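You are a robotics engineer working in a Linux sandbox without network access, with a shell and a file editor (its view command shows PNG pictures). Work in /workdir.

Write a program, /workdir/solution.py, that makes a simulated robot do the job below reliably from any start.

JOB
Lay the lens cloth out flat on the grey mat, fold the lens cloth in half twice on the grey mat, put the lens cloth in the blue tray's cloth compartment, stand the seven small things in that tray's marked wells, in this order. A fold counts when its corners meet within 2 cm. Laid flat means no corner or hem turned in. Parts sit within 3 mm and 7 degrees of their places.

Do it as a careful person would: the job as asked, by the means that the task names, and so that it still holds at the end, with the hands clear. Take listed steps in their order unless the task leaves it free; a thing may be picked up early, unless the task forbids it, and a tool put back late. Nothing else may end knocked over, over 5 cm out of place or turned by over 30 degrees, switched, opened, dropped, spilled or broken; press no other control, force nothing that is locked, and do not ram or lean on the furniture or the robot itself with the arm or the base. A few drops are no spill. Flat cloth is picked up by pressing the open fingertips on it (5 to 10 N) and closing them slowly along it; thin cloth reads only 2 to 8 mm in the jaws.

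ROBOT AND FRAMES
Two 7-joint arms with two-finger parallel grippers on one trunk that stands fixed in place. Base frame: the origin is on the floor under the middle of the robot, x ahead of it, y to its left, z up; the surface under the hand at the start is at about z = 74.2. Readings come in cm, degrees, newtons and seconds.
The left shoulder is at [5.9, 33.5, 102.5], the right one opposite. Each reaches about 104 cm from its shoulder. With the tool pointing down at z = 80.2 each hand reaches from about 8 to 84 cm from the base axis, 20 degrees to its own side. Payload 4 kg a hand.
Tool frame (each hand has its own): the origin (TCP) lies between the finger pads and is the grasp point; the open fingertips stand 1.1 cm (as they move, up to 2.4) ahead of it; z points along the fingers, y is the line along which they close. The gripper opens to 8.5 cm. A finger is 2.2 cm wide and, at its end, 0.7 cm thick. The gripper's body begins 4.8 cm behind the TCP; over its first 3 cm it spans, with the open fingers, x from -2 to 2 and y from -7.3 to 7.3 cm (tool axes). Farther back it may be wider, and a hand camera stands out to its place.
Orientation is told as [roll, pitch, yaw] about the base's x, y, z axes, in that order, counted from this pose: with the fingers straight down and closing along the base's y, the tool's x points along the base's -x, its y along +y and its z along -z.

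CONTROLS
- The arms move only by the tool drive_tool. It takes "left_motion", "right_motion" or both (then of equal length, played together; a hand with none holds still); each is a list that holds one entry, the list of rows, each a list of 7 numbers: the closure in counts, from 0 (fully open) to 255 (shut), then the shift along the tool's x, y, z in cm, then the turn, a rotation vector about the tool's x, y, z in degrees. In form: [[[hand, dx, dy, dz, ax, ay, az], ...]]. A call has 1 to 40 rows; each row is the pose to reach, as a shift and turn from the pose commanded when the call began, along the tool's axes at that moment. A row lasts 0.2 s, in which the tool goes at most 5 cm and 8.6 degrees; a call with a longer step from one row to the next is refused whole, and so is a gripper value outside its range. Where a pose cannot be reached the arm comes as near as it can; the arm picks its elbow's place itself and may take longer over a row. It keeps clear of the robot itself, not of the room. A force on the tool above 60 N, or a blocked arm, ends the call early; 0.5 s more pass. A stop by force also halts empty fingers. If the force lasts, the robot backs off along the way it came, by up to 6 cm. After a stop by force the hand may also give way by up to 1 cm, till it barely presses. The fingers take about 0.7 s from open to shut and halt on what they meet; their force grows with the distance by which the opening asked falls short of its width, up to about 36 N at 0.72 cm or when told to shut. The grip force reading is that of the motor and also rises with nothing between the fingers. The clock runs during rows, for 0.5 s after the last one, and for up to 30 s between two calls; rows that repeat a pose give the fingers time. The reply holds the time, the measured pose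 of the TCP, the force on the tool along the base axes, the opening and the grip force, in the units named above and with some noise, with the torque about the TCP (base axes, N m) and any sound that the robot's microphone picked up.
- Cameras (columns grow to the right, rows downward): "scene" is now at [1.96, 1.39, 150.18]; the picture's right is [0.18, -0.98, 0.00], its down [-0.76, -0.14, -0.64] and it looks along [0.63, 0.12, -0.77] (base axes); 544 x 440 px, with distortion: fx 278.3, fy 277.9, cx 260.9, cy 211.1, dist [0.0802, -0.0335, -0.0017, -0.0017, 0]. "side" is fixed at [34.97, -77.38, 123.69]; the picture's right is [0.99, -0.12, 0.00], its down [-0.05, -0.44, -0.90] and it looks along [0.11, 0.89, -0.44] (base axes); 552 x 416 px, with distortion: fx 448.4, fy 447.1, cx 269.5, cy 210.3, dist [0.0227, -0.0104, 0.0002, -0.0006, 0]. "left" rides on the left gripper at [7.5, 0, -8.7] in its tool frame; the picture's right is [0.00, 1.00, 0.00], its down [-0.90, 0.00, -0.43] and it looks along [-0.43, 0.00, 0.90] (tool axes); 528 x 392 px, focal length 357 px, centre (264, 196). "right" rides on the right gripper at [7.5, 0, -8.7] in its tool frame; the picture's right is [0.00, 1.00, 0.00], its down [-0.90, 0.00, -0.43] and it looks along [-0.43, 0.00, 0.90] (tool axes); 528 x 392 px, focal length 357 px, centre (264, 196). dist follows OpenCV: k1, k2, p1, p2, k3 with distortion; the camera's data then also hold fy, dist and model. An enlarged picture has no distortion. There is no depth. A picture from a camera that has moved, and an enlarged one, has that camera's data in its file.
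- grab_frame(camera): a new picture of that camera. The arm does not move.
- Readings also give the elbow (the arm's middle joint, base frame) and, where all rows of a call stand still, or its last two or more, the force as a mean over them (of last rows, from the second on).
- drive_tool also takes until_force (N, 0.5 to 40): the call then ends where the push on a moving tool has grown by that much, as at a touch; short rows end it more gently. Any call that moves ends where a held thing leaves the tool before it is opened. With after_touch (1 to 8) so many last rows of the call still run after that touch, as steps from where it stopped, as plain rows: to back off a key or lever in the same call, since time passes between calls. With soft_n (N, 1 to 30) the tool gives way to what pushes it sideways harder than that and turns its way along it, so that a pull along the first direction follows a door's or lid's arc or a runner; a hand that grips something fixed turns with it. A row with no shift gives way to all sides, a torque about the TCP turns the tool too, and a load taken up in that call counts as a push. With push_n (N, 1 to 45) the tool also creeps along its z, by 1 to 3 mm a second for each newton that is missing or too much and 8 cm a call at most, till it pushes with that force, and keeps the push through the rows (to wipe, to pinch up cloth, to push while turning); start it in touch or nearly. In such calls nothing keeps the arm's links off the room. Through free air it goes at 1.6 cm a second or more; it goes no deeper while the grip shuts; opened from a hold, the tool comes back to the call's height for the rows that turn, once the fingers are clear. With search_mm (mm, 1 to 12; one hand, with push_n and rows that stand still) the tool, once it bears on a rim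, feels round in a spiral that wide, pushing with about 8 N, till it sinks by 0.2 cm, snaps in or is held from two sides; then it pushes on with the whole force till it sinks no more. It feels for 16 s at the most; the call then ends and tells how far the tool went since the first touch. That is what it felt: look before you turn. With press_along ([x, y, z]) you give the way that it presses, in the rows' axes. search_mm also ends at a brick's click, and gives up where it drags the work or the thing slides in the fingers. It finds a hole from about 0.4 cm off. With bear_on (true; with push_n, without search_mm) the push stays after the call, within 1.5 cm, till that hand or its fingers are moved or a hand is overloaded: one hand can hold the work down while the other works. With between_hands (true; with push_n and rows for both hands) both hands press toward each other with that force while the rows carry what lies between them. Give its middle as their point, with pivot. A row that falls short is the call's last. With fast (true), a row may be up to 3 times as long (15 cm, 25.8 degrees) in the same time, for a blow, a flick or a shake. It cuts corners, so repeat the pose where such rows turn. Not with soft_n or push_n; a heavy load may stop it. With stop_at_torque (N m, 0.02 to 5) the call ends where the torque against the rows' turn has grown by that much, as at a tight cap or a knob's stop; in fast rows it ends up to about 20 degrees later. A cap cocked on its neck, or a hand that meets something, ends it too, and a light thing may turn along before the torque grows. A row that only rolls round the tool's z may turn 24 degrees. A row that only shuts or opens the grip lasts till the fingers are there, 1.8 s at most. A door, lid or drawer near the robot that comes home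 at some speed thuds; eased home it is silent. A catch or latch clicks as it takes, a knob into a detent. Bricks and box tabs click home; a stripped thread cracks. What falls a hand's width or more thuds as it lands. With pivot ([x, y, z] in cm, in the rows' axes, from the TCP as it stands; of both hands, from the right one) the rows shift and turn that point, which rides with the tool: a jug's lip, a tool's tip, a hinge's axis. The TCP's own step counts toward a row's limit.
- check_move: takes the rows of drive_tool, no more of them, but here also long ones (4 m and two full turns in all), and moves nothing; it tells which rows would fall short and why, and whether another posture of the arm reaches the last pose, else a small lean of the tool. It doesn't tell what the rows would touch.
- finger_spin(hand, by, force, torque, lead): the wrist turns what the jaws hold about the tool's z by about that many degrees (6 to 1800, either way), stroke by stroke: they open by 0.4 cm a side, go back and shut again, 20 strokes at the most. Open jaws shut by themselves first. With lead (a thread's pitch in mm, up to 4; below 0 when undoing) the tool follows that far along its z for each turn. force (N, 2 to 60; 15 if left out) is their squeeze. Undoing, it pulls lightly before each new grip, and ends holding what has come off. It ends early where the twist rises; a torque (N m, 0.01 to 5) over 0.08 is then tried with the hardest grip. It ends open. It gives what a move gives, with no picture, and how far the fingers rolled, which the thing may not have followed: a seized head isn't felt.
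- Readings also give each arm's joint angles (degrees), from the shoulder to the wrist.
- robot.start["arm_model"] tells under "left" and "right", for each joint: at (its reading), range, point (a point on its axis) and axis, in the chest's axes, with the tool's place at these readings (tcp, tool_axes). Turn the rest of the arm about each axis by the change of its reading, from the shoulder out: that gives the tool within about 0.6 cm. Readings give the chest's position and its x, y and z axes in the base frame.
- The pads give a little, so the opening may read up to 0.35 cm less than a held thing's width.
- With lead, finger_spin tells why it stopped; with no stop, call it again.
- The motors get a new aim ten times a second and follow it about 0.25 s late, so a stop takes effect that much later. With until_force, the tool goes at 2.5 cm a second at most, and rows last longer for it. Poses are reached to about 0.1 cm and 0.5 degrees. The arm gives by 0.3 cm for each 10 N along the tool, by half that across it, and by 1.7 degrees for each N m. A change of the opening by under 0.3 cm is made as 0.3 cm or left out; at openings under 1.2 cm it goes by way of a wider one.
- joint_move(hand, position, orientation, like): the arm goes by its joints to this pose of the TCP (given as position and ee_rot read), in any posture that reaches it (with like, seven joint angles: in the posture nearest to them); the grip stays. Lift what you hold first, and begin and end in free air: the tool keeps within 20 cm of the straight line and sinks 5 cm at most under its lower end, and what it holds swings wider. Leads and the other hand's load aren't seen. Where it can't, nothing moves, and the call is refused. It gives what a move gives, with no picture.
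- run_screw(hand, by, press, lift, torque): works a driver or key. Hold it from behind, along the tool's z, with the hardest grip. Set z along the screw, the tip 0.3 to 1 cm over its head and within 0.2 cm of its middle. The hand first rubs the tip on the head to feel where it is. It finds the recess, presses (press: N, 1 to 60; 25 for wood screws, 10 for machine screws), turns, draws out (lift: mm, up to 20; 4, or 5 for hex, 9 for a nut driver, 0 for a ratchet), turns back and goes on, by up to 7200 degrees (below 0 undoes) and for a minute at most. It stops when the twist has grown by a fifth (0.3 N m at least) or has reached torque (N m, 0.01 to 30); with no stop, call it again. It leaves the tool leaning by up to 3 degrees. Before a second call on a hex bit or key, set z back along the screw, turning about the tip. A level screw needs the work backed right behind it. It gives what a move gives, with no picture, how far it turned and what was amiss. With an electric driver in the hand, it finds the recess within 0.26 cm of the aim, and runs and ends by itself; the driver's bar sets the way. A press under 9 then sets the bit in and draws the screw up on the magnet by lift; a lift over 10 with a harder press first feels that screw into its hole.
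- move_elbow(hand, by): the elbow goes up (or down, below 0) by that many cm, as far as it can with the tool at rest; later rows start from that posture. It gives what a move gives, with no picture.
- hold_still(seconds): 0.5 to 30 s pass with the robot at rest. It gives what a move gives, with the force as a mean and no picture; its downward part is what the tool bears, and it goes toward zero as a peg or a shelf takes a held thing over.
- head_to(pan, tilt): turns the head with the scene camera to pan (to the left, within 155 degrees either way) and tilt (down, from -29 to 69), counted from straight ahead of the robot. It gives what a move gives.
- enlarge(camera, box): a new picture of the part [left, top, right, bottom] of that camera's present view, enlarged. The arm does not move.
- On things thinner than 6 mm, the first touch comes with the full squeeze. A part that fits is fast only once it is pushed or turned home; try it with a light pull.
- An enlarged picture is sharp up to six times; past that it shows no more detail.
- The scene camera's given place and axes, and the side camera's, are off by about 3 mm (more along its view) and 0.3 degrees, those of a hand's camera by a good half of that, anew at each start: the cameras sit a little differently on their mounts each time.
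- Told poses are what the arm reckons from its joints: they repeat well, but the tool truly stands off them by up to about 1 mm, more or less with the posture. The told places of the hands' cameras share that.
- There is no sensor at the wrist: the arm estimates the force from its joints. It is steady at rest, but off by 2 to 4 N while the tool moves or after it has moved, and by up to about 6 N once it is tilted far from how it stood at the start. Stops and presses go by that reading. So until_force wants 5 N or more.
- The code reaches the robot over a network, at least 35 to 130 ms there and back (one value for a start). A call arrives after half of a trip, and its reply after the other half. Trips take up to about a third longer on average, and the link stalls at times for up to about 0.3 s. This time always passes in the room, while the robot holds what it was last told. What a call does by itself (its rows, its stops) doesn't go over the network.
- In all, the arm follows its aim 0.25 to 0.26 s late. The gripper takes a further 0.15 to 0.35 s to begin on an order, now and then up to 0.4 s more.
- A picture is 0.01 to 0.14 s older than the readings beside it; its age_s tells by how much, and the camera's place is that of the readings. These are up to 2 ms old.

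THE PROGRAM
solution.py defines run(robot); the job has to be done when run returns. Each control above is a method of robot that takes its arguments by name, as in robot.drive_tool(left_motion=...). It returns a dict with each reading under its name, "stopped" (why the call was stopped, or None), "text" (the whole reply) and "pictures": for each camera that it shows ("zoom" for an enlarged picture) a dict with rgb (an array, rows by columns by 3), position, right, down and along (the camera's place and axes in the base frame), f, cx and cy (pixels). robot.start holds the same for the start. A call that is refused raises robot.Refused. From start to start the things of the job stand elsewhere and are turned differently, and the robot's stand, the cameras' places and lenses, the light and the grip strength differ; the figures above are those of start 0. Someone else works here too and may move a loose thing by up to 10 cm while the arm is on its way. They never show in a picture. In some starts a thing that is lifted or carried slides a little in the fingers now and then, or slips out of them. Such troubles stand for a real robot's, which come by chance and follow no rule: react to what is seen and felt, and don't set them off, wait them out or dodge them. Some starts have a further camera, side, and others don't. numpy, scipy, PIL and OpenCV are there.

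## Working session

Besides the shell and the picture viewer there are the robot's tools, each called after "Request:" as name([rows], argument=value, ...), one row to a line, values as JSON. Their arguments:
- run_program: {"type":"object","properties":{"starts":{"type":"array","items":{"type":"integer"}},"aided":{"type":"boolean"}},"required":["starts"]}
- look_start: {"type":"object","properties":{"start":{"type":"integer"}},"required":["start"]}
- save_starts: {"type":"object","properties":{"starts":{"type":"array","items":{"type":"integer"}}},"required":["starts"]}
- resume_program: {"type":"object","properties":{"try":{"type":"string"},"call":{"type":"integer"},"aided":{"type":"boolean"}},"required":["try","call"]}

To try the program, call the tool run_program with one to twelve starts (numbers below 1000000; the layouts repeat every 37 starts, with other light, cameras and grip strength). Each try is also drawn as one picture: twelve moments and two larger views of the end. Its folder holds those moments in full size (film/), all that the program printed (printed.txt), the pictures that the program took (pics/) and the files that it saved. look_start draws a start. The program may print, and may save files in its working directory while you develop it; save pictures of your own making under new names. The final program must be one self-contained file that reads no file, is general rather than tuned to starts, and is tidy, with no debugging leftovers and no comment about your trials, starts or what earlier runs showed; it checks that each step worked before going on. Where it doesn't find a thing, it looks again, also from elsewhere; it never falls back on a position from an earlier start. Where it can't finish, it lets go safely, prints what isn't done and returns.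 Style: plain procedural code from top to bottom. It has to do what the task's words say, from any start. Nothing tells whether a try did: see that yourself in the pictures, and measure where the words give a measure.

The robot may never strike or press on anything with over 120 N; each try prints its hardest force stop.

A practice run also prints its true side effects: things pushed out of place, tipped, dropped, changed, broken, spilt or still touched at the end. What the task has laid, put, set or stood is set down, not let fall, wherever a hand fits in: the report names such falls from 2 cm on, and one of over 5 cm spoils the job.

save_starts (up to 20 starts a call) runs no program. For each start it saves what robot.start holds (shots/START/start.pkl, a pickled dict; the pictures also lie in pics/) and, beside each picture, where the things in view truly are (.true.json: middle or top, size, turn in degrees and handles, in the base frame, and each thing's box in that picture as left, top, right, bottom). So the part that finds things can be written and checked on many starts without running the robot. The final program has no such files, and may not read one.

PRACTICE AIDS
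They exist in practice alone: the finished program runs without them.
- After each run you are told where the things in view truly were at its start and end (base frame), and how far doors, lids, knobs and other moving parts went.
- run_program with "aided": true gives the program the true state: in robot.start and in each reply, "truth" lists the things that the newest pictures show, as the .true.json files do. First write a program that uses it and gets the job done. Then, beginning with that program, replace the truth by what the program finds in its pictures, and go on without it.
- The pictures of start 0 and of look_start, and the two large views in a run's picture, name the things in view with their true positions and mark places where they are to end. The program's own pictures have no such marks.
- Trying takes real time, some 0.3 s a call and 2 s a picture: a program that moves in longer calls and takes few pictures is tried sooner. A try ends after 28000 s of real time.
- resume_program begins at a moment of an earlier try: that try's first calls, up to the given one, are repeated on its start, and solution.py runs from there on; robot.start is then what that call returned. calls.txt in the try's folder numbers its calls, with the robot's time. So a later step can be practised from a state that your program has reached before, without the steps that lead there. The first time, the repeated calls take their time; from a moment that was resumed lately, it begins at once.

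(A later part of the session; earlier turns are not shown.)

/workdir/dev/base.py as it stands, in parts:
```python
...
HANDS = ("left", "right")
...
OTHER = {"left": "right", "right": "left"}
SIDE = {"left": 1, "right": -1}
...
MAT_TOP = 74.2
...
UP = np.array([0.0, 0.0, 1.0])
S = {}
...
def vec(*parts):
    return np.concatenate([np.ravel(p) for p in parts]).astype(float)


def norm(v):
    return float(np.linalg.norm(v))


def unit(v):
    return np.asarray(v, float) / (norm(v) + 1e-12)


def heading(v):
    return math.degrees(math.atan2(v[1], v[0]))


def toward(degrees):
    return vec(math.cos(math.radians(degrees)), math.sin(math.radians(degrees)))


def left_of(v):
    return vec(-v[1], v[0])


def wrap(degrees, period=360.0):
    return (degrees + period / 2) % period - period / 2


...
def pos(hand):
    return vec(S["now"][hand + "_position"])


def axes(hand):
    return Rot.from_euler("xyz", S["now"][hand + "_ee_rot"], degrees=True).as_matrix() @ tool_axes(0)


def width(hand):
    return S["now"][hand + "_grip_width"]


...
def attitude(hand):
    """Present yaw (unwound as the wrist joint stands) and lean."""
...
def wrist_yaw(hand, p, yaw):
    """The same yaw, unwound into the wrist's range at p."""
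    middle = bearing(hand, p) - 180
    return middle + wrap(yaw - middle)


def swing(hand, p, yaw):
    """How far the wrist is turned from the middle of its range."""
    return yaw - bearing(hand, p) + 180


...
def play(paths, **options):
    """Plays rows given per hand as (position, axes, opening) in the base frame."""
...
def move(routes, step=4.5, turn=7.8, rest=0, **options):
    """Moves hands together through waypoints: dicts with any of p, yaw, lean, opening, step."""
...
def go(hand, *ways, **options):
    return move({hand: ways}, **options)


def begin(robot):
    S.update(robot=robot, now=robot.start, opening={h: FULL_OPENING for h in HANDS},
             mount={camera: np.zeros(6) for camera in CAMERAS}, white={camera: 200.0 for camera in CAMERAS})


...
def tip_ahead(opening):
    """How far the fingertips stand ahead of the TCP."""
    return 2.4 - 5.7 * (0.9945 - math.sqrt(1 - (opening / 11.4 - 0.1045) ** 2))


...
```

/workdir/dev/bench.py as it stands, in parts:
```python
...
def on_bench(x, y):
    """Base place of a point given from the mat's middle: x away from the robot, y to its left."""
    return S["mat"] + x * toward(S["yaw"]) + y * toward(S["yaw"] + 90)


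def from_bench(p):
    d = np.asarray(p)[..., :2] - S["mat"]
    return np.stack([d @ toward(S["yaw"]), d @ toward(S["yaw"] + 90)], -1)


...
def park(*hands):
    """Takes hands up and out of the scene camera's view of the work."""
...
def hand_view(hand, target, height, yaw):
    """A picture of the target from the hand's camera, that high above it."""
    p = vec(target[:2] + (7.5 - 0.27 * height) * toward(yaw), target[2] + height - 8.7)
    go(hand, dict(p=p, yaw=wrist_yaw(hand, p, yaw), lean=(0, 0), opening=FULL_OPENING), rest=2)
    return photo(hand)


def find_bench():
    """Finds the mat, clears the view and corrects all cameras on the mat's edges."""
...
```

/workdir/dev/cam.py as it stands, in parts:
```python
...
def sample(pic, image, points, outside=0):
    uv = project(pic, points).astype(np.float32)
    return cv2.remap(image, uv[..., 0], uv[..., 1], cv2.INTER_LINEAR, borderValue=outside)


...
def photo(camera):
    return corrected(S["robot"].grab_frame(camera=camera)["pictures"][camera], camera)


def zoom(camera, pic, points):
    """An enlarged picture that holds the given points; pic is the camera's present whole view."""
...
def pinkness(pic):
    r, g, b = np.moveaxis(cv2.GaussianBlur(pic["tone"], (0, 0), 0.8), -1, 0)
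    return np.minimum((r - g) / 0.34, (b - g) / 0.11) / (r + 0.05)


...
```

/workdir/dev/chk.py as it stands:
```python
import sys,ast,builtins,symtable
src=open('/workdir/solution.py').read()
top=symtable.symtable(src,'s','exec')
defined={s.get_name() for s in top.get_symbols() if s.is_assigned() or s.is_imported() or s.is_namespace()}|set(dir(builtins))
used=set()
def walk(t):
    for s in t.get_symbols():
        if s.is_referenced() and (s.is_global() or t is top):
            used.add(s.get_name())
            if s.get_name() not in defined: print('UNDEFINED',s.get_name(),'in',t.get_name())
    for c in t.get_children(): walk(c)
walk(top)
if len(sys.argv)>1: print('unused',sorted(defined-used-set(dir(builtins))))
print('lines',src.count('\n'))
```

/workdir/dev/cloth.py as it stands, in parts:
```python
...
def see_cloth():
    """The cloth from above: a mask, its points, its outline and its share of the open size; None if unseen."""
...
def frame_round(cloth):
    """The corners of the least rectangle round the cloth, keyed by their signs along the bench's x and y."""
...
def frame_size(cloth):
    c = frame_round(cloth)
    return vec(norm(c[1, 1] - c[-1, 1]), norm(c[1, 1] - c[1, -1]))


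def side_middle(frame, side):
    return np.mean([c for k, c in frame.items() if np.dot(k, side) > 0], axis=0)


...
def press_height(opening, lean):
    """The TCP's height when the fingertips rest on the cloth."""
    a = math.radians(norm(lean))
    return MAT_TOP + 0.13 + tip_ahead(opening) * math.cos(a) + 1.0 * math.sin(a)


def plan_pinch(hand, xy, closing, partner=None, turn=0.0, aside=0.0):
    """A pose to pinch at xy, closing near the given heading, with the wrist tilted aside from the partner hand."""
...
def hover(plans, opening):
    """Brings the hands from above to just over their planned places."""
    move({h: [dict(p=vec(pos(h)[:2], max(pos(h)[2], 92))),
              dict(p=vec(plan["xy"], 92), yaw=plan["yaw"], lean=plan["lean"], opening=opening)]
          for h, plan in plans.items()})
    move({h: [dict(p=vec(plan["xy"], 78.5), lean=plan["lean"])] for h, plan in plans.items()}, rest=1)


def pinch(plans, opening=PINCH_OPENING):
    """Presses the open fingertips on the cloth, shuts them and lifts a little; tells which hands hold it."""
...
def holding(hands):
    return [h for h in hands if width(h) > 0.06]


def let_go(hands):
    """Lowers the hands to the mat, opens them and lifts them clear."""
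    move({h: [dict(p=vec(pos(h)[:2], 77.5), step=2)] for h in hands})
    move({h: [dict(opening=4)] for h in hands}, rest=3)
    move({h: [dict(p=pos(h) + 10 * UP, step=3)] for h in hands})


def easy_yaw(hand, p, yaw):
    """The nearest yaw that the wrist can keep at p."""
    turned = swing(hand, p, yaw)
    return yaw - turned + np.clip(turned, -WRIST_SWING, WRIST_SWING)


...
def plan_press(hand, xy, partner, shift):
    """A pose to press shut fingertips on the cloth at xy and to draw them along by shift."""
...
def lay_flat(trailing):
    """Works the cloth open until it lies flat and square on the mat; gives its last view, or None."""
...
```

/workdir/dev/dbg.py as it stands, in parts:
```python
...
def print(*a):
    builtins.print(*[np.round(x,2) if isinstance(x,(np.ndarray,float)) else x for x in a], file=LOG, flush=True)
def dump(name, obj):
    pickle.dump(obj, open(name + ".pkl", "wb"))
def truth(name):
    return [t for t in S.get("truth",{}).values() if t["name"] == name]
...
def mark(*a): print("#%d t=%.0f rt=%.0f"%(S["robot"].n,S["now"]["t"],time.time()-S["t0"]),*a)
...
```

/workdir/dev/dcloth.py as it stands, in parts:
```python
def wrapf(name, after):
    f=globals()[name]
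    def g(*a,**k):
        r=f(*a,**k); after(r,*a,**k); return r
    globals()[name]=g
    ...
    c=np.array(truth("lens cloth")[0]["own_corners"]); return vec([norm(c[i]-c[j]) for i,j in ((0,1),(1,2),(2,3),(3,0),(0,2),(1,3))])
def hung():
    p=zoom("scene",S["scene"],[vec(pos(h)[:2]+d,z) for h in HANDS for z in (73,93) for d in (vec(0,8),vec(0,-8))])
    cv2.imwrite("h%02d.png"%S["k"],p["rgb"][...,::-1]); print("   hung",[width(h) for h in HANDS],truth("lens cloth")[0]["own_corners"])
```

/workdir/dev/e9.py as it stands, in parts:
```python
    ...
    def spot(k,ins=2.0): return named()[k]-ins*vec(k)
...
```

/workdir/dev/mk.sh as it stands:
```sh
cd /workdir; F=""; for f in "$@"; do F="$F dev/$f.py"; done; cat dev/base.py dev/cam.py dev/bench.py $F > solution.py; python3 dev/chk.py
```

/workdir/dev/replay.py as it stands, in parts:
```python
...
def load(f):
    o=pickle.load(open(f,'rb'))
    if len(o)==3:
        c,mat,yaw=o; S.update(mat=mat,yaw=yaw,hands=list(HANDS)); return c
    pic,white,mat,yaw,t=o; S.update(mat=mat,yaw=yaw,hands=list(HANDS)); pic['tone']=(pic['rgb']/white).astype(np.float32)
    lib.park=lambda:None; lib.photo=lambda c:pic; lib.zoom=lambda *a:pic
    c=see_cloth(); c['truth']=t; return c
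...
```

```bash
cd /workdir; cat > /tmp/f.py <<'E'
import glob,re,cv2,numpy as np
rows=[]
for d in sorted(glob.glob('/workdir/runs/040_start*')):
    L=open(d+'/log.txt').read().split('\n'); k=0; ims=[]
    for l in L:
        m=re.search(r' see (\d+) ',l)
        if m:k=int(m.group(1))
        if re.search('FLAT|FOLD',l) and len(ims)<3:
            ims.append(cv2.imread(d+'/v%02d.png'%k)[60:290,60:290] if 0 else cv2.resize(cv2.imread(d+'/v%02d.png'%k)[70:270,75:285],(250,240)))
    while len(ims)<3: ims.append(np.zeros_like(ims[0]))
    cv2.putText(ims[0],d.split('start')[1],(3,20),0,0.7,(255,255,0),2)
    rows.append(np.hstack(ims))
cv2.imwrite('/tmp/a.png',np.vstack([np.hstack(rows[i:i+2]) for i in range(0,12,2)]))
E
python3 /tmp/f.py; for i in 4 5 6 7 8 9 10 11 12 13 14 15 16 17 18 19 20 21 22 23; do echo "--e$i"; head -c 330 dev/e$i.py; done | cut -c1-160 | head -150
```

```text
--e4

def grip_yaw(h, xy, closing, around=None):
    pref = bearing(h,vec(xy,0)) + (-100 if h=="left" else -260) if around is None else around
    return pref + wrap(heading(closing)-90-pref,180)

def pinch(spots, opening=4.0, rows=3, z=74.2):
    """spots: hand -> (xy, yaw)"""
    move({h:[dict(p=vec(xy,88), yaw=yaw, lean=(0,0), ope--e5

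def run(robot):
    begin(robot)
    S["opening"]={h:width(h) for h in HANDS}
    snap("scene")
    for trial,(h,k,mode,inset,op) in enumerate([("right",0,"push",2,4),("right",0,"plain",2,4),("right",0,"plain1",2,4),("left",1,"plain",2,4),("left",1,"light"
        cs=corners(); d=unit(cs.mean(0)-cs--e6
SD={"left":1,"right":-1}
def pinch(spots, opening=4.5, z=74.2):
    move({h:[dict(p=vec(xy,86), yaw=yaw, lean=(0,0), opening=opening), dict(p=vec(xy,z+3.1))] for h,(xy,yaw) in spots.items()})
    for h,(xy,yaw) in spots.items():
        go(h, dict(p=vec(xy,75)), step=0.5, until_force=6); st("touch",h)
        P,R=pos(h),axes(h)
--e7
def closeup(h, xy, yaw):
    go(h, dict(p=vec(pos(h)[:2],84)), dict(p=vec(xy+2.5*toward(yaw),84), yaw=yaw, lean=(0,0), opening=8.5))
    snap(h,[114,60,414,285])

def run(robot):
    begin(robot)
    S["opening"]={h:width(h) for h in HANDS}
    snap("scene"); m=vec(51.5,-5.5)
    cs=corners()
    # right far corner: sweep outwar--e8
def pinch1(h, xy, yaw, opening):
    go(h, dict(p=vec(xy,75)), step=0.5, until_force=6); st("touch",h)
    P,R=pos(h),axes(h)
    play({h:[(P,R,0)]}, push_n=8); st("pinch",h)

def spread(h, shift, upto, press):
    go(h, dict(p=vec(pos(h)[:2],75)), step=0.5, until_force=5); st("touch",h)
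    P,R=pos(h),axes(h)
    gs=np.linspace--e9
def look(c):
    move({"left":[dict(p=pos("left")+8*UP),dict(p=vec(40,35,100),lean=(0,0))],"right":[dict(p=pos("right")+8*UP),dict(p=vec(40,-42,100),lean=(0,0))]})
    pic=photo("scene")
    u,v=project(pic,vec(c,74))
    snap("scene",[u-75,v-60,u+75,v+60])

def press(spots, depth=0.1):
    move({h:[dict(p=vec(xy,88), yaw=yaw, l--e10
def run(robot):
    begin(robot)
    S["opening"]={h:width(h) for h in HANDS}
    snap("scene"); m=vec(51.5,-5.5)
    N=named(); op=4.5; ins=0.2
    spots={}
    for h in HANDS:
        c=N[(1,SD[h])]
        spots[h]=(c+vec(-(op/2+ins),-SD[h]*1.3),grip_yaw(h,c,vec(1,0)))
    move({h:[dict(p=vec(xy,86), yaw=yaw, lean=(0,0), open--e11
def run(robot):
    begin(robot)
    S["opening"]={h:width(h) for h in HANDS}
    snap("scene"); m=vec(51.5,-5.5)
    trials=[("a",4.0,2.2),("c",4.0,0.4),("d",4.0,0.4),("a",5.0,2.6),("c",5.0,0.3),("d",5.0,0.3),("b",4.5,0.6),("a",4.0,1.4),("c",3.0,0.2),("c",4.0,-0.4),("a",4.
    for k,op,ins in trials:
     --e12
def pinch(spots,op,z=0):
    move({h:[dict(p=vec(xy,86), yaw=yaw, lean=(0,0), opening=op), dict(p=vec(xy,78)), dict(p=vec(xy,76.65+z+tip_ahead(op)-2.4),step=1)] for h,(xy,yaw) in spots.
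    play({h:[(pos(h),axes(h),0)] for h in spots}, push_n=8)
    for h in spots: st("pinch",h)
BOX=[150,150,410,345]
def run(robot):
   --e13
def pinch(spots,op,z=0):
    move({h:[dict(p=vec(xy,86), yaw=yaw, lean=(0,0), opening=op), dict(p=vec(xy,78)), dict(p=vec(xy,76.65+z+tip_ahead(op)-2.4),step=1)] for h,(xy,yaw) in spots.
    play({h:[(pos(h),axes(h),0)] for h in spots}, push_n=8)
    for h in spots: st("pinch",h)
BOX=[150,120,430,330]
def run(robot):
   --e14
def corner_drop(lean):
    a=math.radians(norm(lean)); return vec(unit(lean)*(2.4*math.sin(a)-1.1*math.cos(a)*(a>0.02)), 2.4-2.4*math.cos(a)-1.1*math.sin(a))
BOX=[150,150,410,345]
def run(robot):
    begin(robot)
    S["opening"]={h:width(h) for h in HANDS}
    snap("scene"); m=vec(51.5,-5.5); op=6
    cs=corners(); c=cs.mean(0)--e15
BOX=[150,170,450,395]
def run(robot):
    begin(robot)
    S["opening"]={h:width(h) for h in HANDS}
    snap("scene"); m=vec(51.5,-5.5); op=6; h="right"
    A=vec(48.7,-17.3+op/2-0.8); T=vec(44.8,-37.5)
    go(h,dict(p=vec(A,88),yaw=-180,lean=(0,0),opening=op),dict(p=vec(A,78.5)),dict(p=vec(A,76.95+tip_ahead(op)-2.4),step=1)); s--e16
BOX=[170,150,430,345]
def run(robot):
    begin(robot)
    S["opening"]={h:width(h) for h in HANDS}
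    snap("scene"); m=vec(51.5,-5.5)
    N=named(); op=6
    spots={h:((N[(1,SD[h])]+N[(-1,SD[h])])/2+vec(0,-SD[h]*2.0),-180+90*SD[h],(0,0)) for h in HANDS}
    pinch(spots,op); x0=spots["left"][0][0]
    def P(h,s,z): return vec(s--e17
BOX=[170,150,430,345]
def run(robot):
    begin(robot)
    S["opening"]={h:width(h) for h in HANDS}
    snap("scene"); m=vec(51.5,-5.5); op=6.5
    cs=corners(); c=cs.mean(0)
    A,B="right","left"
    at={A:c+vec(14.8-1.3,0),B:c+vec(1.3,0)}
    pinch({A:(at[A],-180,(0,0))},op)
    pic=photo("scene"); u,v=project(pic,vec(c+vec(8--e18
BOX=[170,130,450,340]
def run(robot):
    begin(robot)
    S["opening"]={h:width(h) for h in HANDS}
    snap("scene"); m=vec(51.5,-5.5); op=6
    cs=corners(); c=cs.mean(0); v=unit(cs[[1,2]].mean(0)-cs[[0,3]].mean(0)); u=-left_of(v); turn=heading(u)
    A,B="right","left"
    at={A:c+u*(14.9-0.6),B:c+u*1.3}
    pinch({A:(at[A],---e19
def run(robot):
    begin(robot)
    S["opening"]={h:width(h) for h in HANDS}
    snap("scene"); m=vec(51.5,-5.5); op=6
    cs=corners(); c=cs.mean(0); h="right"
    # touch heights on 0 and 2 layers
    go(h,dict(p=vec(c+vec(-4,0),88),yaw=-180,lean=(0,0),opening=op),dict(p=vec(c+vec(-4,0),77)))
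    touch(h)
    for f in (8,20,4--e20
def run(robot):
    restore(robot,3); h="right"
    c=tc()[:,:2].mean(0); xy=c+vec(-2.0,0)
    for op,f,n in ((6,8,20),(8.4,8,28),(6,20,20),(8.4,20,1),(6,3,20),(4,14,12),(6,14,1)):
        yaw=-180
        go(h,dict(p=vec(xy,max(pos(h)[2],82)),yaw=yaw,lean=(0,0),opening=op),dict(p=vec(xy,78.5)),dict(p=vec(xy,press_height(op,(0,0--e21
def run(robot):
    restore(robot,3)
    c=tc()[:,:2]; edge=(c[0]+c[3])/2; out=unit(left_of(c[0]-c[3])); spine=edge-14.6*out
    far,near="right","left"; op=6
    leans={near:12*out,far:-12*out}
    yaw={h:wrist_yaw(h,edge,heading(leans[h])) for h in HANDS}
    # push the top layer back
    p=edge-5.2*out
    go(far,dict(p=vec(p--e22
import os
def variant():
```

View /tmp/a.png

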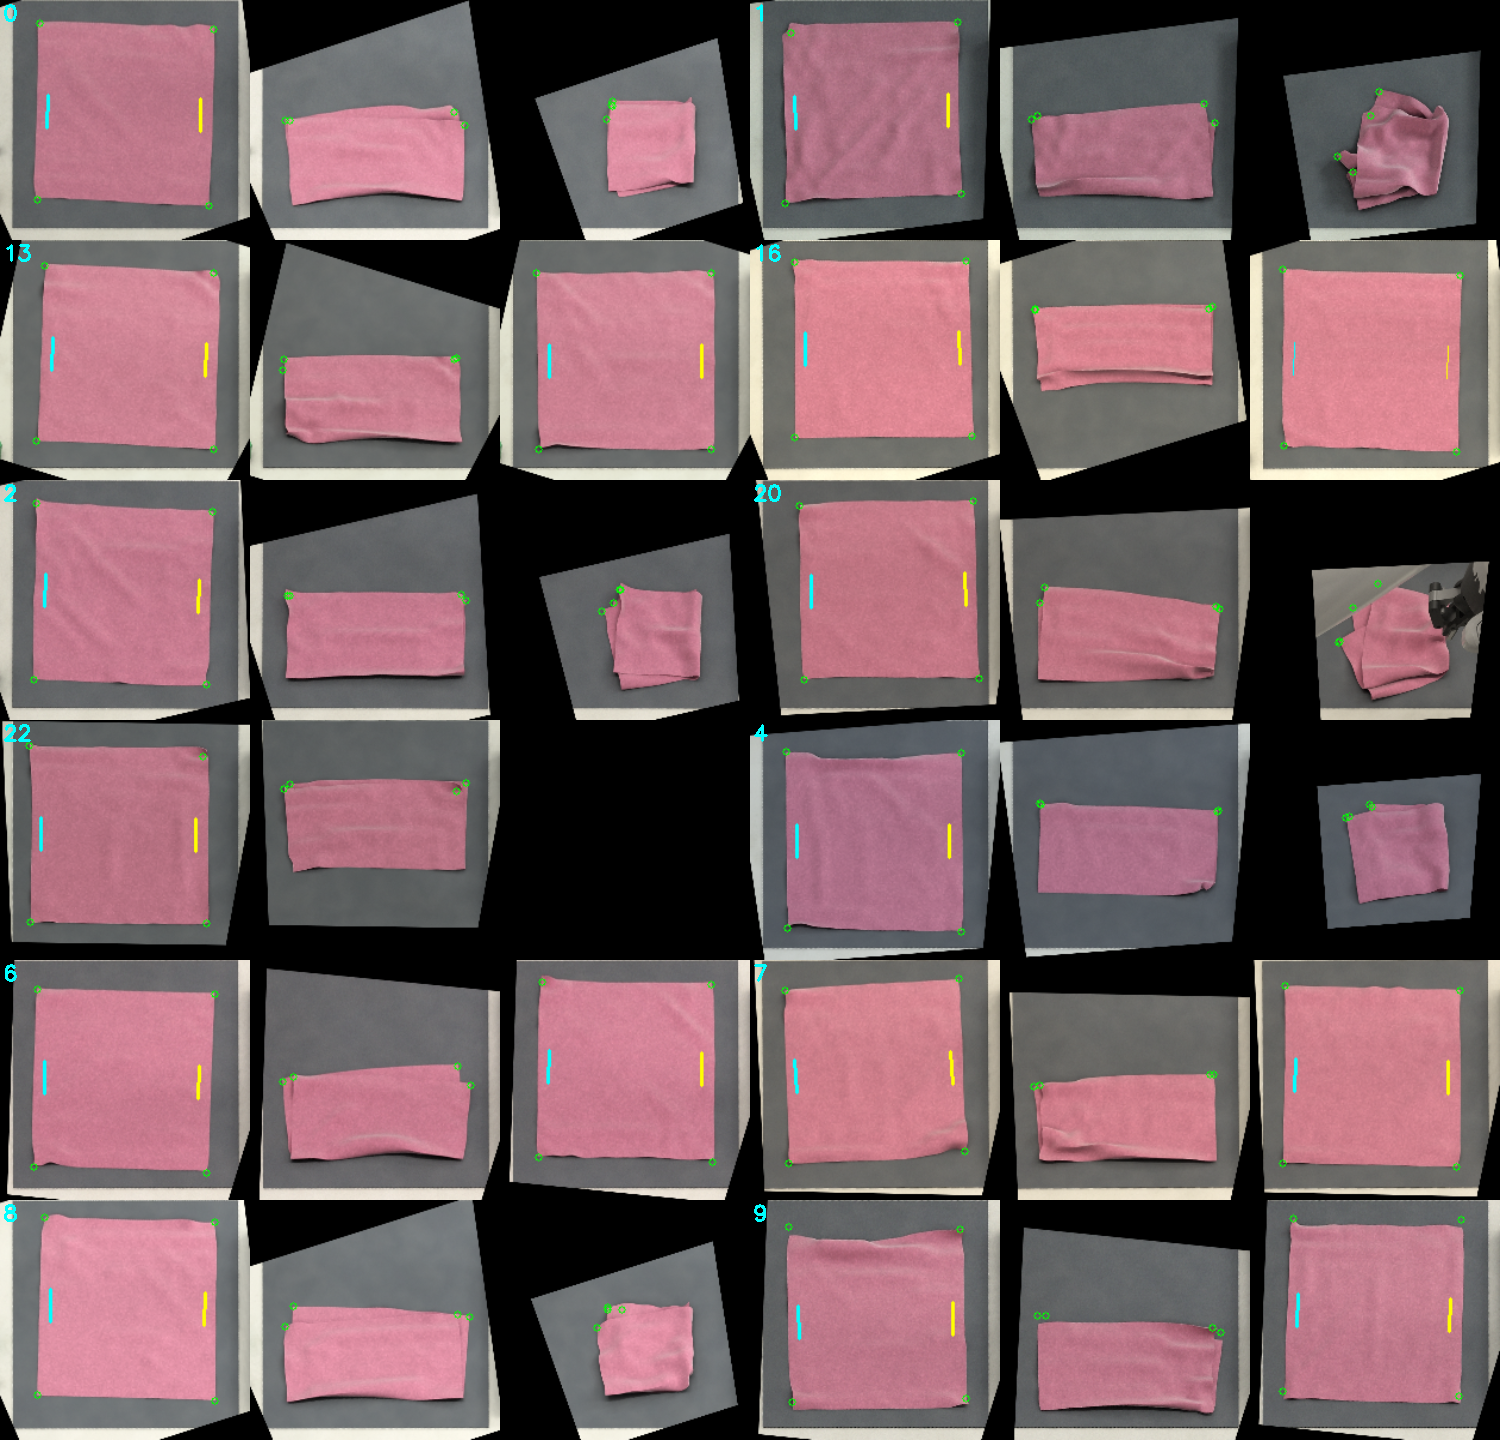

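```bash
cd /workdir; cat dev/lib.py dev/replay.py; head -8 dev/e22.py; cat > /tmp/f.py <<'E'
import glob,re,cv2,numpy as np,pickle
ims=[]
for s,k in ((0,1),(4,1),(4,2),(8,1),(20,1),(1,3),(0,2),(8,2),(4,3)):
    p=pickle.load(open('/workdir/runs/040_start%d/L%02d.pkl'%(s,k),'rb'))
    im=p[0]['rgb'][...,::-1].copy(); cv2.putText(im,'%d/%d %.1f'%(s,k,p[5][1]),(3,20),0,0.7,(255,255,0),2); ims.append(im)
cv2.imwrite('/tmp/a.png',np.vstack([np.hstack(ims[i:i+3]) for i in range(0,9,3)]))
E
python3 /tmp/f.py; for s in 0 1 2 4 6 7 8 9 13 16 20 22; do grep bench runs/040_start$s/log.txt | cut -c1-60; done
```

```text
import os
for _f in ("base","cam","bench","things","cloth","fold","main"):
    _p=f"/workdir/dev/{_f}.py"
    if os.path.exists(_p): exec(compile(open(_p).read(),_p,"exec"))
import sys,pickle,time,glob; sys.path.insert(0,'/workdir/dev')
import lib
from lib import *
def load(f):
    o=pickle.load(open(f,'rb'))
    if len(o)==3:
        c,mat,yaw=o; S.update(mat=mat,yaw=yaw,hands=list(HANDS)); return c
    pic,white,mat,yaw,t=o; S.update(mat=mat,yaw=yaw,hands=list(HANDS)); pic['tone']=(pic['rgb']/white).astype(np.float32)
    lib.park=lambda:None; lib.photo=lambda c:pic; lib.zoom=lambda *a:pic
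    c=see_cloth(); c['truth']=t; return c
lib.obstacles=lambda:np.array([[*on_bench(x,-22.4),76.6,0.8] for x in np.arange(-16.5,14,1.0)])
import os
def variant():
    m=re.search(r"runs/(\d+)",os.getcwd()); print("cwd",os.getcwd(),os.getpid()); return int(m.group(1)) if m else 0
def run(robot):
    restore(robot,3); V=variant()%2
    c=tc()[:,:2]; edge=(c[0]+c[3])/2; out=unit(left_of(c[0]-c[3])); spine=edge-14.6*out
    far,near="right","left"; op=6
    yaw={h:wrist_yaw(h,edge,heading(out*SIDE[h])) for h in HANDS}
#30 t=63 rt=85 bench [51.57  9.53] -0.06 [201.97 201.49 190.
#30 t=65 rt=85 bench [51.44 -0.42] 0.08 [186.35 194.   183.9
#30 t=67 rt=87 bench [51.49  4.45] -0.24 [219.36 216.14 204.
#30 t=71 rt=96 bench [46.46 -5.48] 0.09 [196.1  203.3  201.9
#30 t=70 rt=91 bench [ 61.62 -15.32] 0.15 [230.19 219.48 208
#30 t=69 rt=90 bench [ 56.4  -10.39] 0.32 [233.64 223.34 200
#30 t=63 rt=88 bench [51.49  9.51] 0.11 [265.78 266.92 252.6
#30 t=68 rt=92 bench [ 60.08 -15.59] -0.02 [218.74 216.29 20
#30 t=69 rt=89 bench [ 51.45 -25.42] -0.1 [236.01 233.84 214
#30 t=65 rt=84 bench [41.45  4.39] 0.29 [260.65 252.25 222.6
#30 t=67 rt=89 bench [56.58 -5.38] 0.06 [213.12 205.77 187.7
#30 t=72 rt=91 bench [ 41.48 -10.54] -0.07 [204.1  204.29 19
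```

View /tmp/a.png

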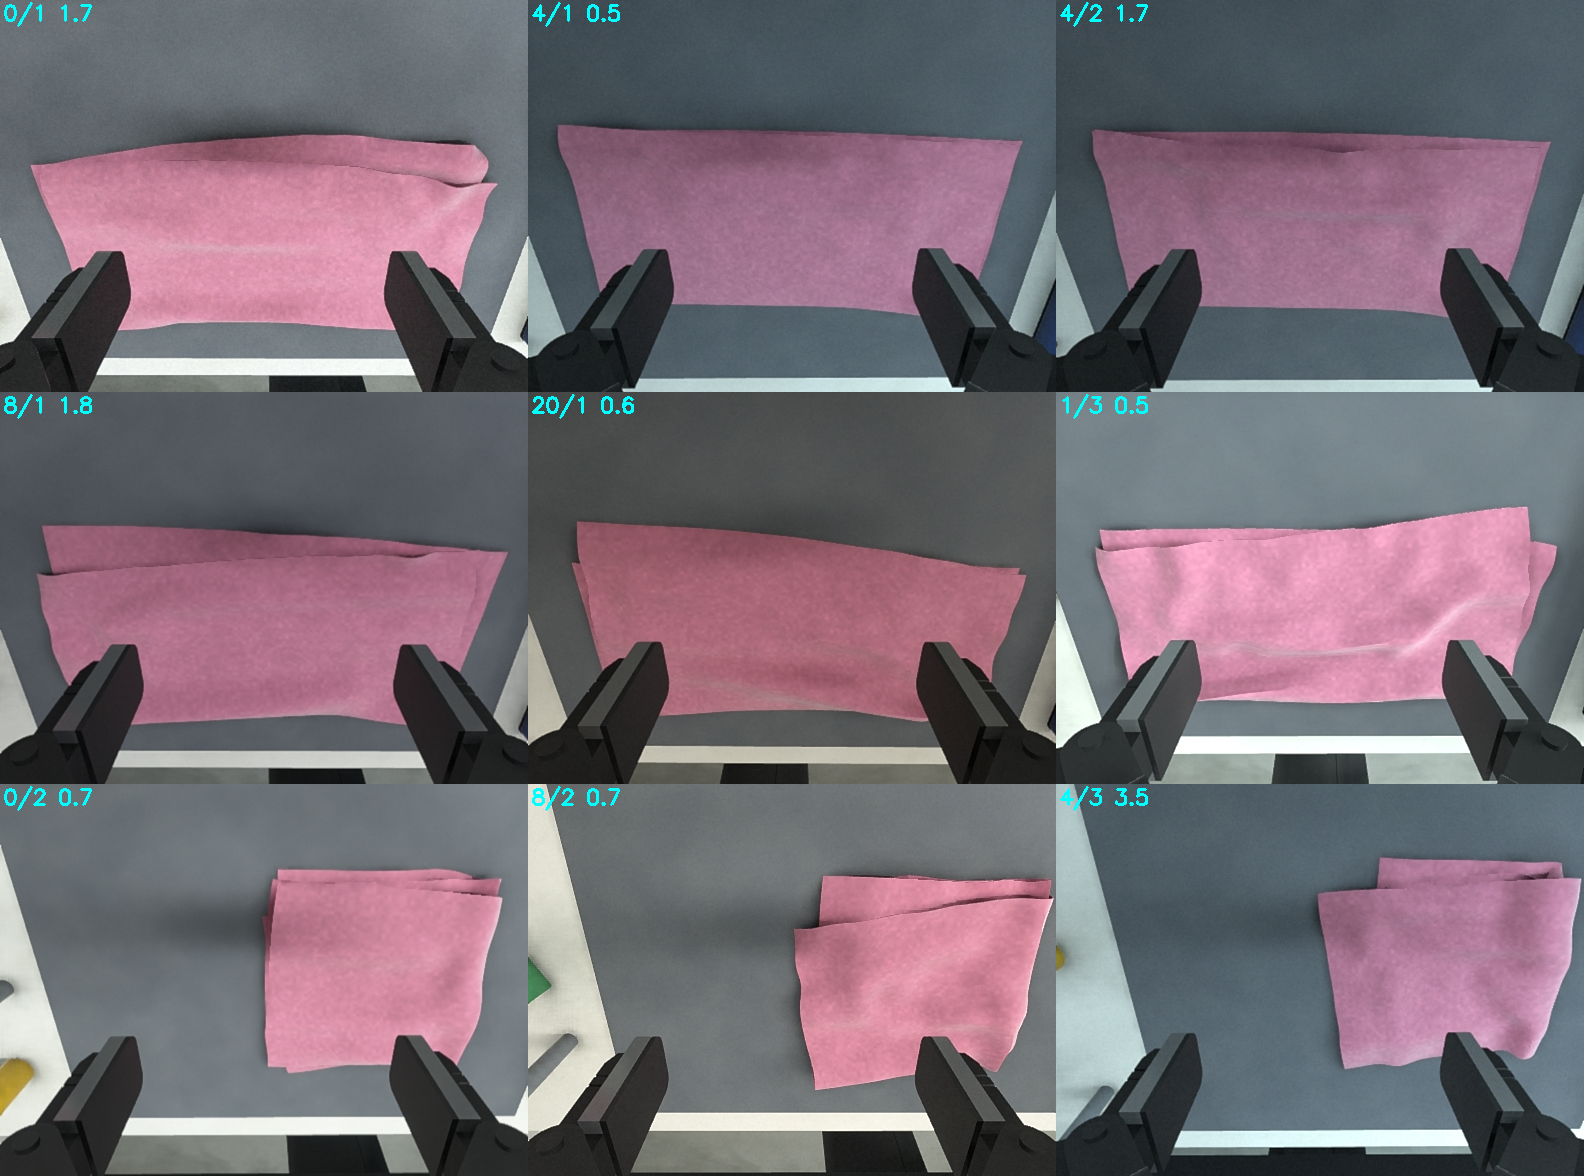

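```bash
cd /workdir; cp dev/fold.py dev/fold_old.py; cat > dev/fold.py <<'E'


# ---------------------------------------------------------------- the cloth: folding it

def lay_doubled(ends, way, leans, tilt):
    """Lays the cloth that hangs doubled from both hands down along way, the fold last, and lets it go."""
    def stop(h, back, z, share):
        p = vec(ends[h] - back * way, z)
        return dict(p=p, step=2.2, lean=leans[h] - share * tilt * way, yaw=easy_yaw(h, p, attitude(h)[0]))

    move({h: [stop(h, 21, 92, 0)] for h in HANDS}, rest=3)
    move({h: [stop(h, *point) for point in ((19, 89.5, 0.2), (13, 85.5, 0.5), (7, 81.5, 0.8), (3, 78.7, 1), (0, 77.4, 1))]
          for h in HANDS})
    move({h: [dict(opening=2.5)] for h in HANDS}, rest=3)
    move({h: [dict(p=pos(h) - 5 * axes(h)[:, 2], step=1.5), dict(p=pos(h) - 5 * axes(h)[:, 2] + 8 * UP)] for h in HANDS})


def fold_once(cloth):
    """Lifts the cloth by the middles of its side hems, turns it and lays it down doubled; gives the open side's way."""
    frame = frame_round(cloth)
    across = unit(side_middle(frame, (0, 1)) - side_middle(frame, (0, -1)))
    sign = 1 if S["mat"][1] > 0 else -1
    turn = wrap(S["yaw"] + 90 + 90 * sign - heading(across))
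    spots = {h: side_middle(frame, (0, SIDE[h])) - 1.6 * SIDE[h] * across for h in HANDS}
    plans = {h: plan_pinch(h, spots[h], heading(across) + 90, spots[OTHER[h]], turn) for h in HANDS}
    if len(pinch(plans, V["op1"])) < 2:
        let_go(HANDS)
        return None
    move({h: [dict(p=vec(spots[h], 93), lean=(0, 0), step=2)] for h in HANDS})
    move({h: [dict(p=pos(h) + vec(2.5 * SIDE[h] * across, 0), step=0.4)] for h in HANDS}, until_force=5)
    half, way = norm(pos("left") - pos("right")) / 2 - 0.2, -sign * toward(S["yaw"] + 90)
    hung("f1")
    routes = {h: [] for h in HANDS}
    for t in np.linspace(0.125, 1, 8):
        for h in HANDS:
            p = vec(S["mat"] - 10 * t * way + SIDE[h] * half * toward(heading(across) + t * turn), 93)
            routes[h].append(dict(p=p, step=3, yaw=easy_yaw(h, p, plans[h]["yaw"] + t * turn)))
    move(routes)
    ends = {h: routes[h][-1]["p"][:2] + (15.5 + V["tilt"] / 25) * way for h in HANDS}
    S["way1"] = toward(heading(way) - turn)
    lay_doubled(ends, way, {h: vec(0, 0) for h in HANDS}, V["tilt"])
    return -way


def outline_beyond(cloth, spot, out):
    """The outline's outermost point on the line through spot along out."""
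    near = cloth["outline"][abs((cloth["outline"] - spot) @ left_of(out)) < 1.2]
    return spot + ((near - spot) @ out).max() * out


def stroke(hand, xy, shift, depth=0.1):
    """Sets the shut fingertips down at xy and draws them along by shift."""
    plan = plan_press(hand, xy, xy - unit(shift), shift)
    hover({hand: plan}, 0)
    go(hand, dict(p=pos(hand) - 4 * UP, step=0.5), until_force=5)
    go(hand, dict(p=pos(hand) - depth * UP), dict(p=pos(hand) + vec(shift, -depth), step=0.6), rest=1)
    go(hand, dict(p=pos(hand) + 9 * UP))


def corner_pose(spot, lean, opening):
    """The TCP's place when the lower corners of the leaning fingertips touch the cloth at spot."""
    a = math.radians(norm(lean))
    return vec(spot + (1.05 * math.cos(a) - tip_ahead(opening) * math.sin(a)) * unit(lean), press_height(opening, lean))


def fold_again(hem, crease):
    """Lifts the doubled cloth by the middles of its fold and its lower hem and lays it down in four."""
    out, opening = unit(hem - crease), V["op2"]
    first = "left" if out @ toward(S["yaw"] + 90) > 0 else "right"
    leans = {first: -V["lean"] * out, OTHER[first]: 10 * out}
    places = {first: corner_pose(hem - V["bite"] * out, leans[first], opening),
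              OTHER[first]: corner_pose(crease + 1.2 * out, leans[OTHER[first]], opening) + 0.2 * UP}
    hover({h: dict(xy=places[h][:2], yaw=wrist_yaw(h, places[h], heading(leans[h])), lean=leans[h]) for h in HANDS}, opening)
    move({h: [dict(p=places[h] + 0.15 * UP, step=1)] for h in HANDS}, rest=1)
    st("   down", first); st("   down", OTHER[first]); print("   places", places)
    play({h: [(pos(h), axes(h), g) for g in (opening,) * 4 + (0,)] for h in HANDS}, push_n=8)
    leans = {h: 13 * unit(leans[h]) for h in HANDS}
    spots = {first: hem - 1.4 * out, OTHER[first]: crease + 1.8 * out}
    move({h: [dict(p=vec(spots[h], 81), lean=leans[h], step=1.2)] for h in HANDS}, rest=1)
    held = len(holding(HANDS)) == 2
    move({h: [dict(p=vec(spots[h], 92), step=2)] for h in HANDS}, rest=2)
    hung("f2")
    way = left_of(out) * np.sign(-left_of(out) @ toward(S["yaw"]))
    shift = (np.clip(52 - norm(S["mat"]), -8, 8) - 6.5 - from_bench(hem)[0]) * toward(S["yaw"])
    lay_doubled({h: spots[h] + shift for h in HANDS}, way, leans, V["tilt"])
    return held


def is_doubled(cloth):
    deep, wide = sorted(frame_size(cloth))
    return 14 < deep < 16.6 and 28.5 < wide < 31.5 and cloth["share"] > 0.45


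def is_quartered(cloth):
    return 13.5 < min(frame_size(cloth)) and max(frame_size(cloth)) < 17.3 and cloth["share"] > 0.22


def scoop(hand, edge, inward, turn):
    """Pins the folded cloth with one finger while the other sweeps its last fold up against it: all layers are held."""
    opening = 6.8
    xy = edge + (opening / 2 - 0.7) * inward
    yaw = min((wrist_yaw(hand, xy, heading(inward) + quarter) for quarter in (90, -90)),
              key=lambda y: max(abs(swing(hand, xy, y)), abs(swing(hand, in_tray(*COMPARTMENT), y + turn))))
    hover({hand: dict(xy=xy, yaw=yaw, lean=4 * inward)}, opening)
    go(hand, dict(p=vec(xy, MAT_TOP + 0.4 + tip_ahead(opening)), step=1))
    gaps = vec([opening] * 3, np.linspace(opening, 1.5, 11), [1.5] * 3)
    play({hand: [(pos(hand) + vec((opening - g) / 2 * inward, 0), axes(hand), g * (k < 14)) for k, g in enumerate(gaps)]},
         push_n=8)


def carry_to_tray(cloth, side):
    """Takes the folded cloth by its last fold, lifts it over the tray's wall and lays it in the compartment."""
    hand, frame = "right", frame_round(cloth)
    out = unit(side_middle(frame, side) - side_middle(frame, -side))
    way = toward(S["tray_yaw"] - 90)
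    turn = wrap(heading(way) - heading(out))
    scoop(hand, outline_beyond(cloth, side_middle(frame, side), out), -out, turn)
    goal, yaw, start = in_tray(*COMPARTMENT), attitude(hand)[0], pos(hand)[:2]
    go(hand, dict(p=vec(start + out, 82), lean=-15 * out, step=1.5), rest=1)
    if not holding([hand]):
        return False
    go(hand, dict(p=vec(start - 3 * out, 91), lean=(0, 0), step=1.5), rest=1)
    hung("carry")
    path = ((-17, 91, 0), (-8, 90, 10), (-5, 87, 15), (0, 83, 25), (5, 78.8, 30))
    go(hand, *[dict(p=vec(goal + s * way, z), yaw=yaw + turn, lean=-lean * way, step=1.5) for s, z, lean in path], turn=5)
    go(hand, dict(opening=2.5), rest=3)
    go(hand, dict(p=pos(hand) - 4 * axes(hand)[:, 2], step=1.5), dict(p=pos(hand) + 10 * UP))
    return True
E
cat > dev/s5.py <<'E'
CAP=1500
import os
COMPARTMENT=(-5.2,0)
def in_tray(x,y): return S["tray"]+x*toward(S["tray_yaw"])+y*toward(S["tray_yaw"]+90)
def tc():
    photo("scene"); return np.array(truth("lens cloth")[0]["own_corners"])
def tcs(tag):
    c=tc(); l=from_bench(c); o=S.get("order",[0,1,2,3])
    mark(tag,np.c_[l,c[:,2]][o].round(1).tolist(),"pairs",norm(l[o[0]]-l[o[1]]),norm(l[o[2]]-l[o[3]]),"XY",round(max(norm(a-b) for a in l for b in l),2))
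def hung(tag):
    S["n3"]=S.get("n3",0)+1; tcs("  hung "+tag); print("      w",[width(h) for h in HANDS],pos("left"),pos("right"))
    p=zoom("scene",S["scene"],[vec(pos(h)[:2]+d,z) for h in (HANDS if tag!="carry" else ["right"]) for z in (73,93) for d in (vec(0,9),vec(0,-9))])
    cv2.imwrite("h%02d.png"%S["n3"],p["rgb"][...,::-1])
def handpic(h,spot,out,z=74.4,height=22):
    go(h, dict(p=vec(pos(h)[:2], max(pos(h)[2], 87))))
    yaw=heading(-out); p=vec(spot,90); w=wrist_yaw(h,p,yaw); yaw=easy_yaw(h,p,w)
    pic=hand_view(h,vec(spot,z),height,yaw); S["n2"]=S.get("n2",0)+1
    dump("L%02d"%S["n2"],({k:v for k,v in pic.items() if k!="tone"},S["white"][h],spot,out,truth("lens cloth"),S["order"])); cv2.imwrite("l%02d.png"%S["n2"],pic["rgb"][...,::-1]); return pic
def variant(tag):
    os.makedirs("/tmp/var"+tag,exist_ok=True)
    for k in range(99):
        try: os.mkdir("/tmp/var%s/%d"%(tag,k)); return k
        except FileExistsError: pass
wrapf("scoop",lambda r,h,*a:(st("   scoop",h),tcs("scooped")))
wrapf("stroke",lambda r,h,xy,sh,*a,**k:tcs("  stroke %s"%np.round(sh,1)))
wrapf("holding",lambda r,hs:print("   holding",[width(h) for h in hs]))
V={}
def nearer(xy):
    return "right" if from_bench(xy)[0]*S["mat"][1]>0 else "left"
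def run(robot):
    begin(robot); find_bench(); mark("bench",S["mat"],S["yaw"])
    S.update(tray=on_bench(-1.5,-32),tray_yaw=S["yaw"])
    try:
        cloth=lay_flat(-toward(S["yaw"]))
        if not cloth: return
        k=variant("41"); V.update(op1=(5.5,6.6)[k%2],tilt=(0,35)[k//2%2],lean=(20,32)[(k+k//2+k//4)%2],op2=6.4,bite=0.4); mark("FLAT",k,V)
        c0=tc()[:,:2]
        out=fold_once(cloth)
        if out is None: return
        m=c0.mean(0); lead=(c0-m)@S["way1"]>0; sidey=(c0-m)@left_of(S["way1"])>0
        S["order"]=[int(np.flatnonzero((lead==a)&(sidey==b))[0]) for b in (True,False) for a in (True,False)]
        cloth=see_cloth(); tcs("FOLD1 %s"%is_doubled(cloth))
        hh="left" if out[1]>0 else "right"
        handpic(hh,cloth["middle"]+7.5*out,out)
        for it in range(3):
            done=True
            for j in (0,2):
                c=tc()[S["order"],:2]; b,t=c[j],c[j+1]; shift=b-0.7*out-t; inw=unit(c[2-j]-b)
                if abs(shift@out)>0.5 or abs(shift@inw)>1.0:
                    done=False; xy=t+3*inw-(3 if shift@out>0 else 9)*out-max(shift@out-2,0)*out
                    park(OTHER[nearer(xy)]); stroke(nearer(xy),xy,shift*1.1)
            if done: break
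        cloth=see_cloth(); tcs("SQUARED")
        fr=frame_round(cloth); sd=vec(0,np.sign(out@toward(S["yaw"]+90)))
        out=unit(side_middle(fr,sd)-side_middle(fr,-sd)); c=tc()[S["order"],:2]; mid=(c[0]+c[2])/2
        hem=outline_beyond(cloth,mid,out); crease=outline_beyond(cloth,side_middle(fr,-sd),-out)
        pic=handpic(hh,hem,out); depth=np.arange(-2.5,4,0.05)
        lines=np.array([[vec(hem-d*out+a*left_of(out),74.35) for d in depth] for a in (-3.5,-3.2,3.2,3.5)])
        e=depth[np.argmax(sample(pic,pinkness(pic),lines)>0.5,axis=1)]; print("   hem",hem,mid,e,crease); hem=hem-e.mean()*out
        fold_again(hem,crease); cloth=see_cloth(); tcs("FOLD2 %s"%is_quartered(cloth))
        c=tc()[:,:2].mean(0); handpic("right",c,unit(c-cloth["middle"]))
        park(); carry_to_tray(cloth,vec(-1,0)); cloth=see_cloth(); tcs("TRAY")
        c=tc()[:,:2].mean(0); handpic("right",c,unit(c-cloth["middle"]))
    except Late: mark("late"); park()
E
sed -i 's/^def hung():/def hung0():/' dev/dcloth.py
sh dev/mk.sh cloth fold dbg dcloth tobs s5
```

```text
lines 1085
```

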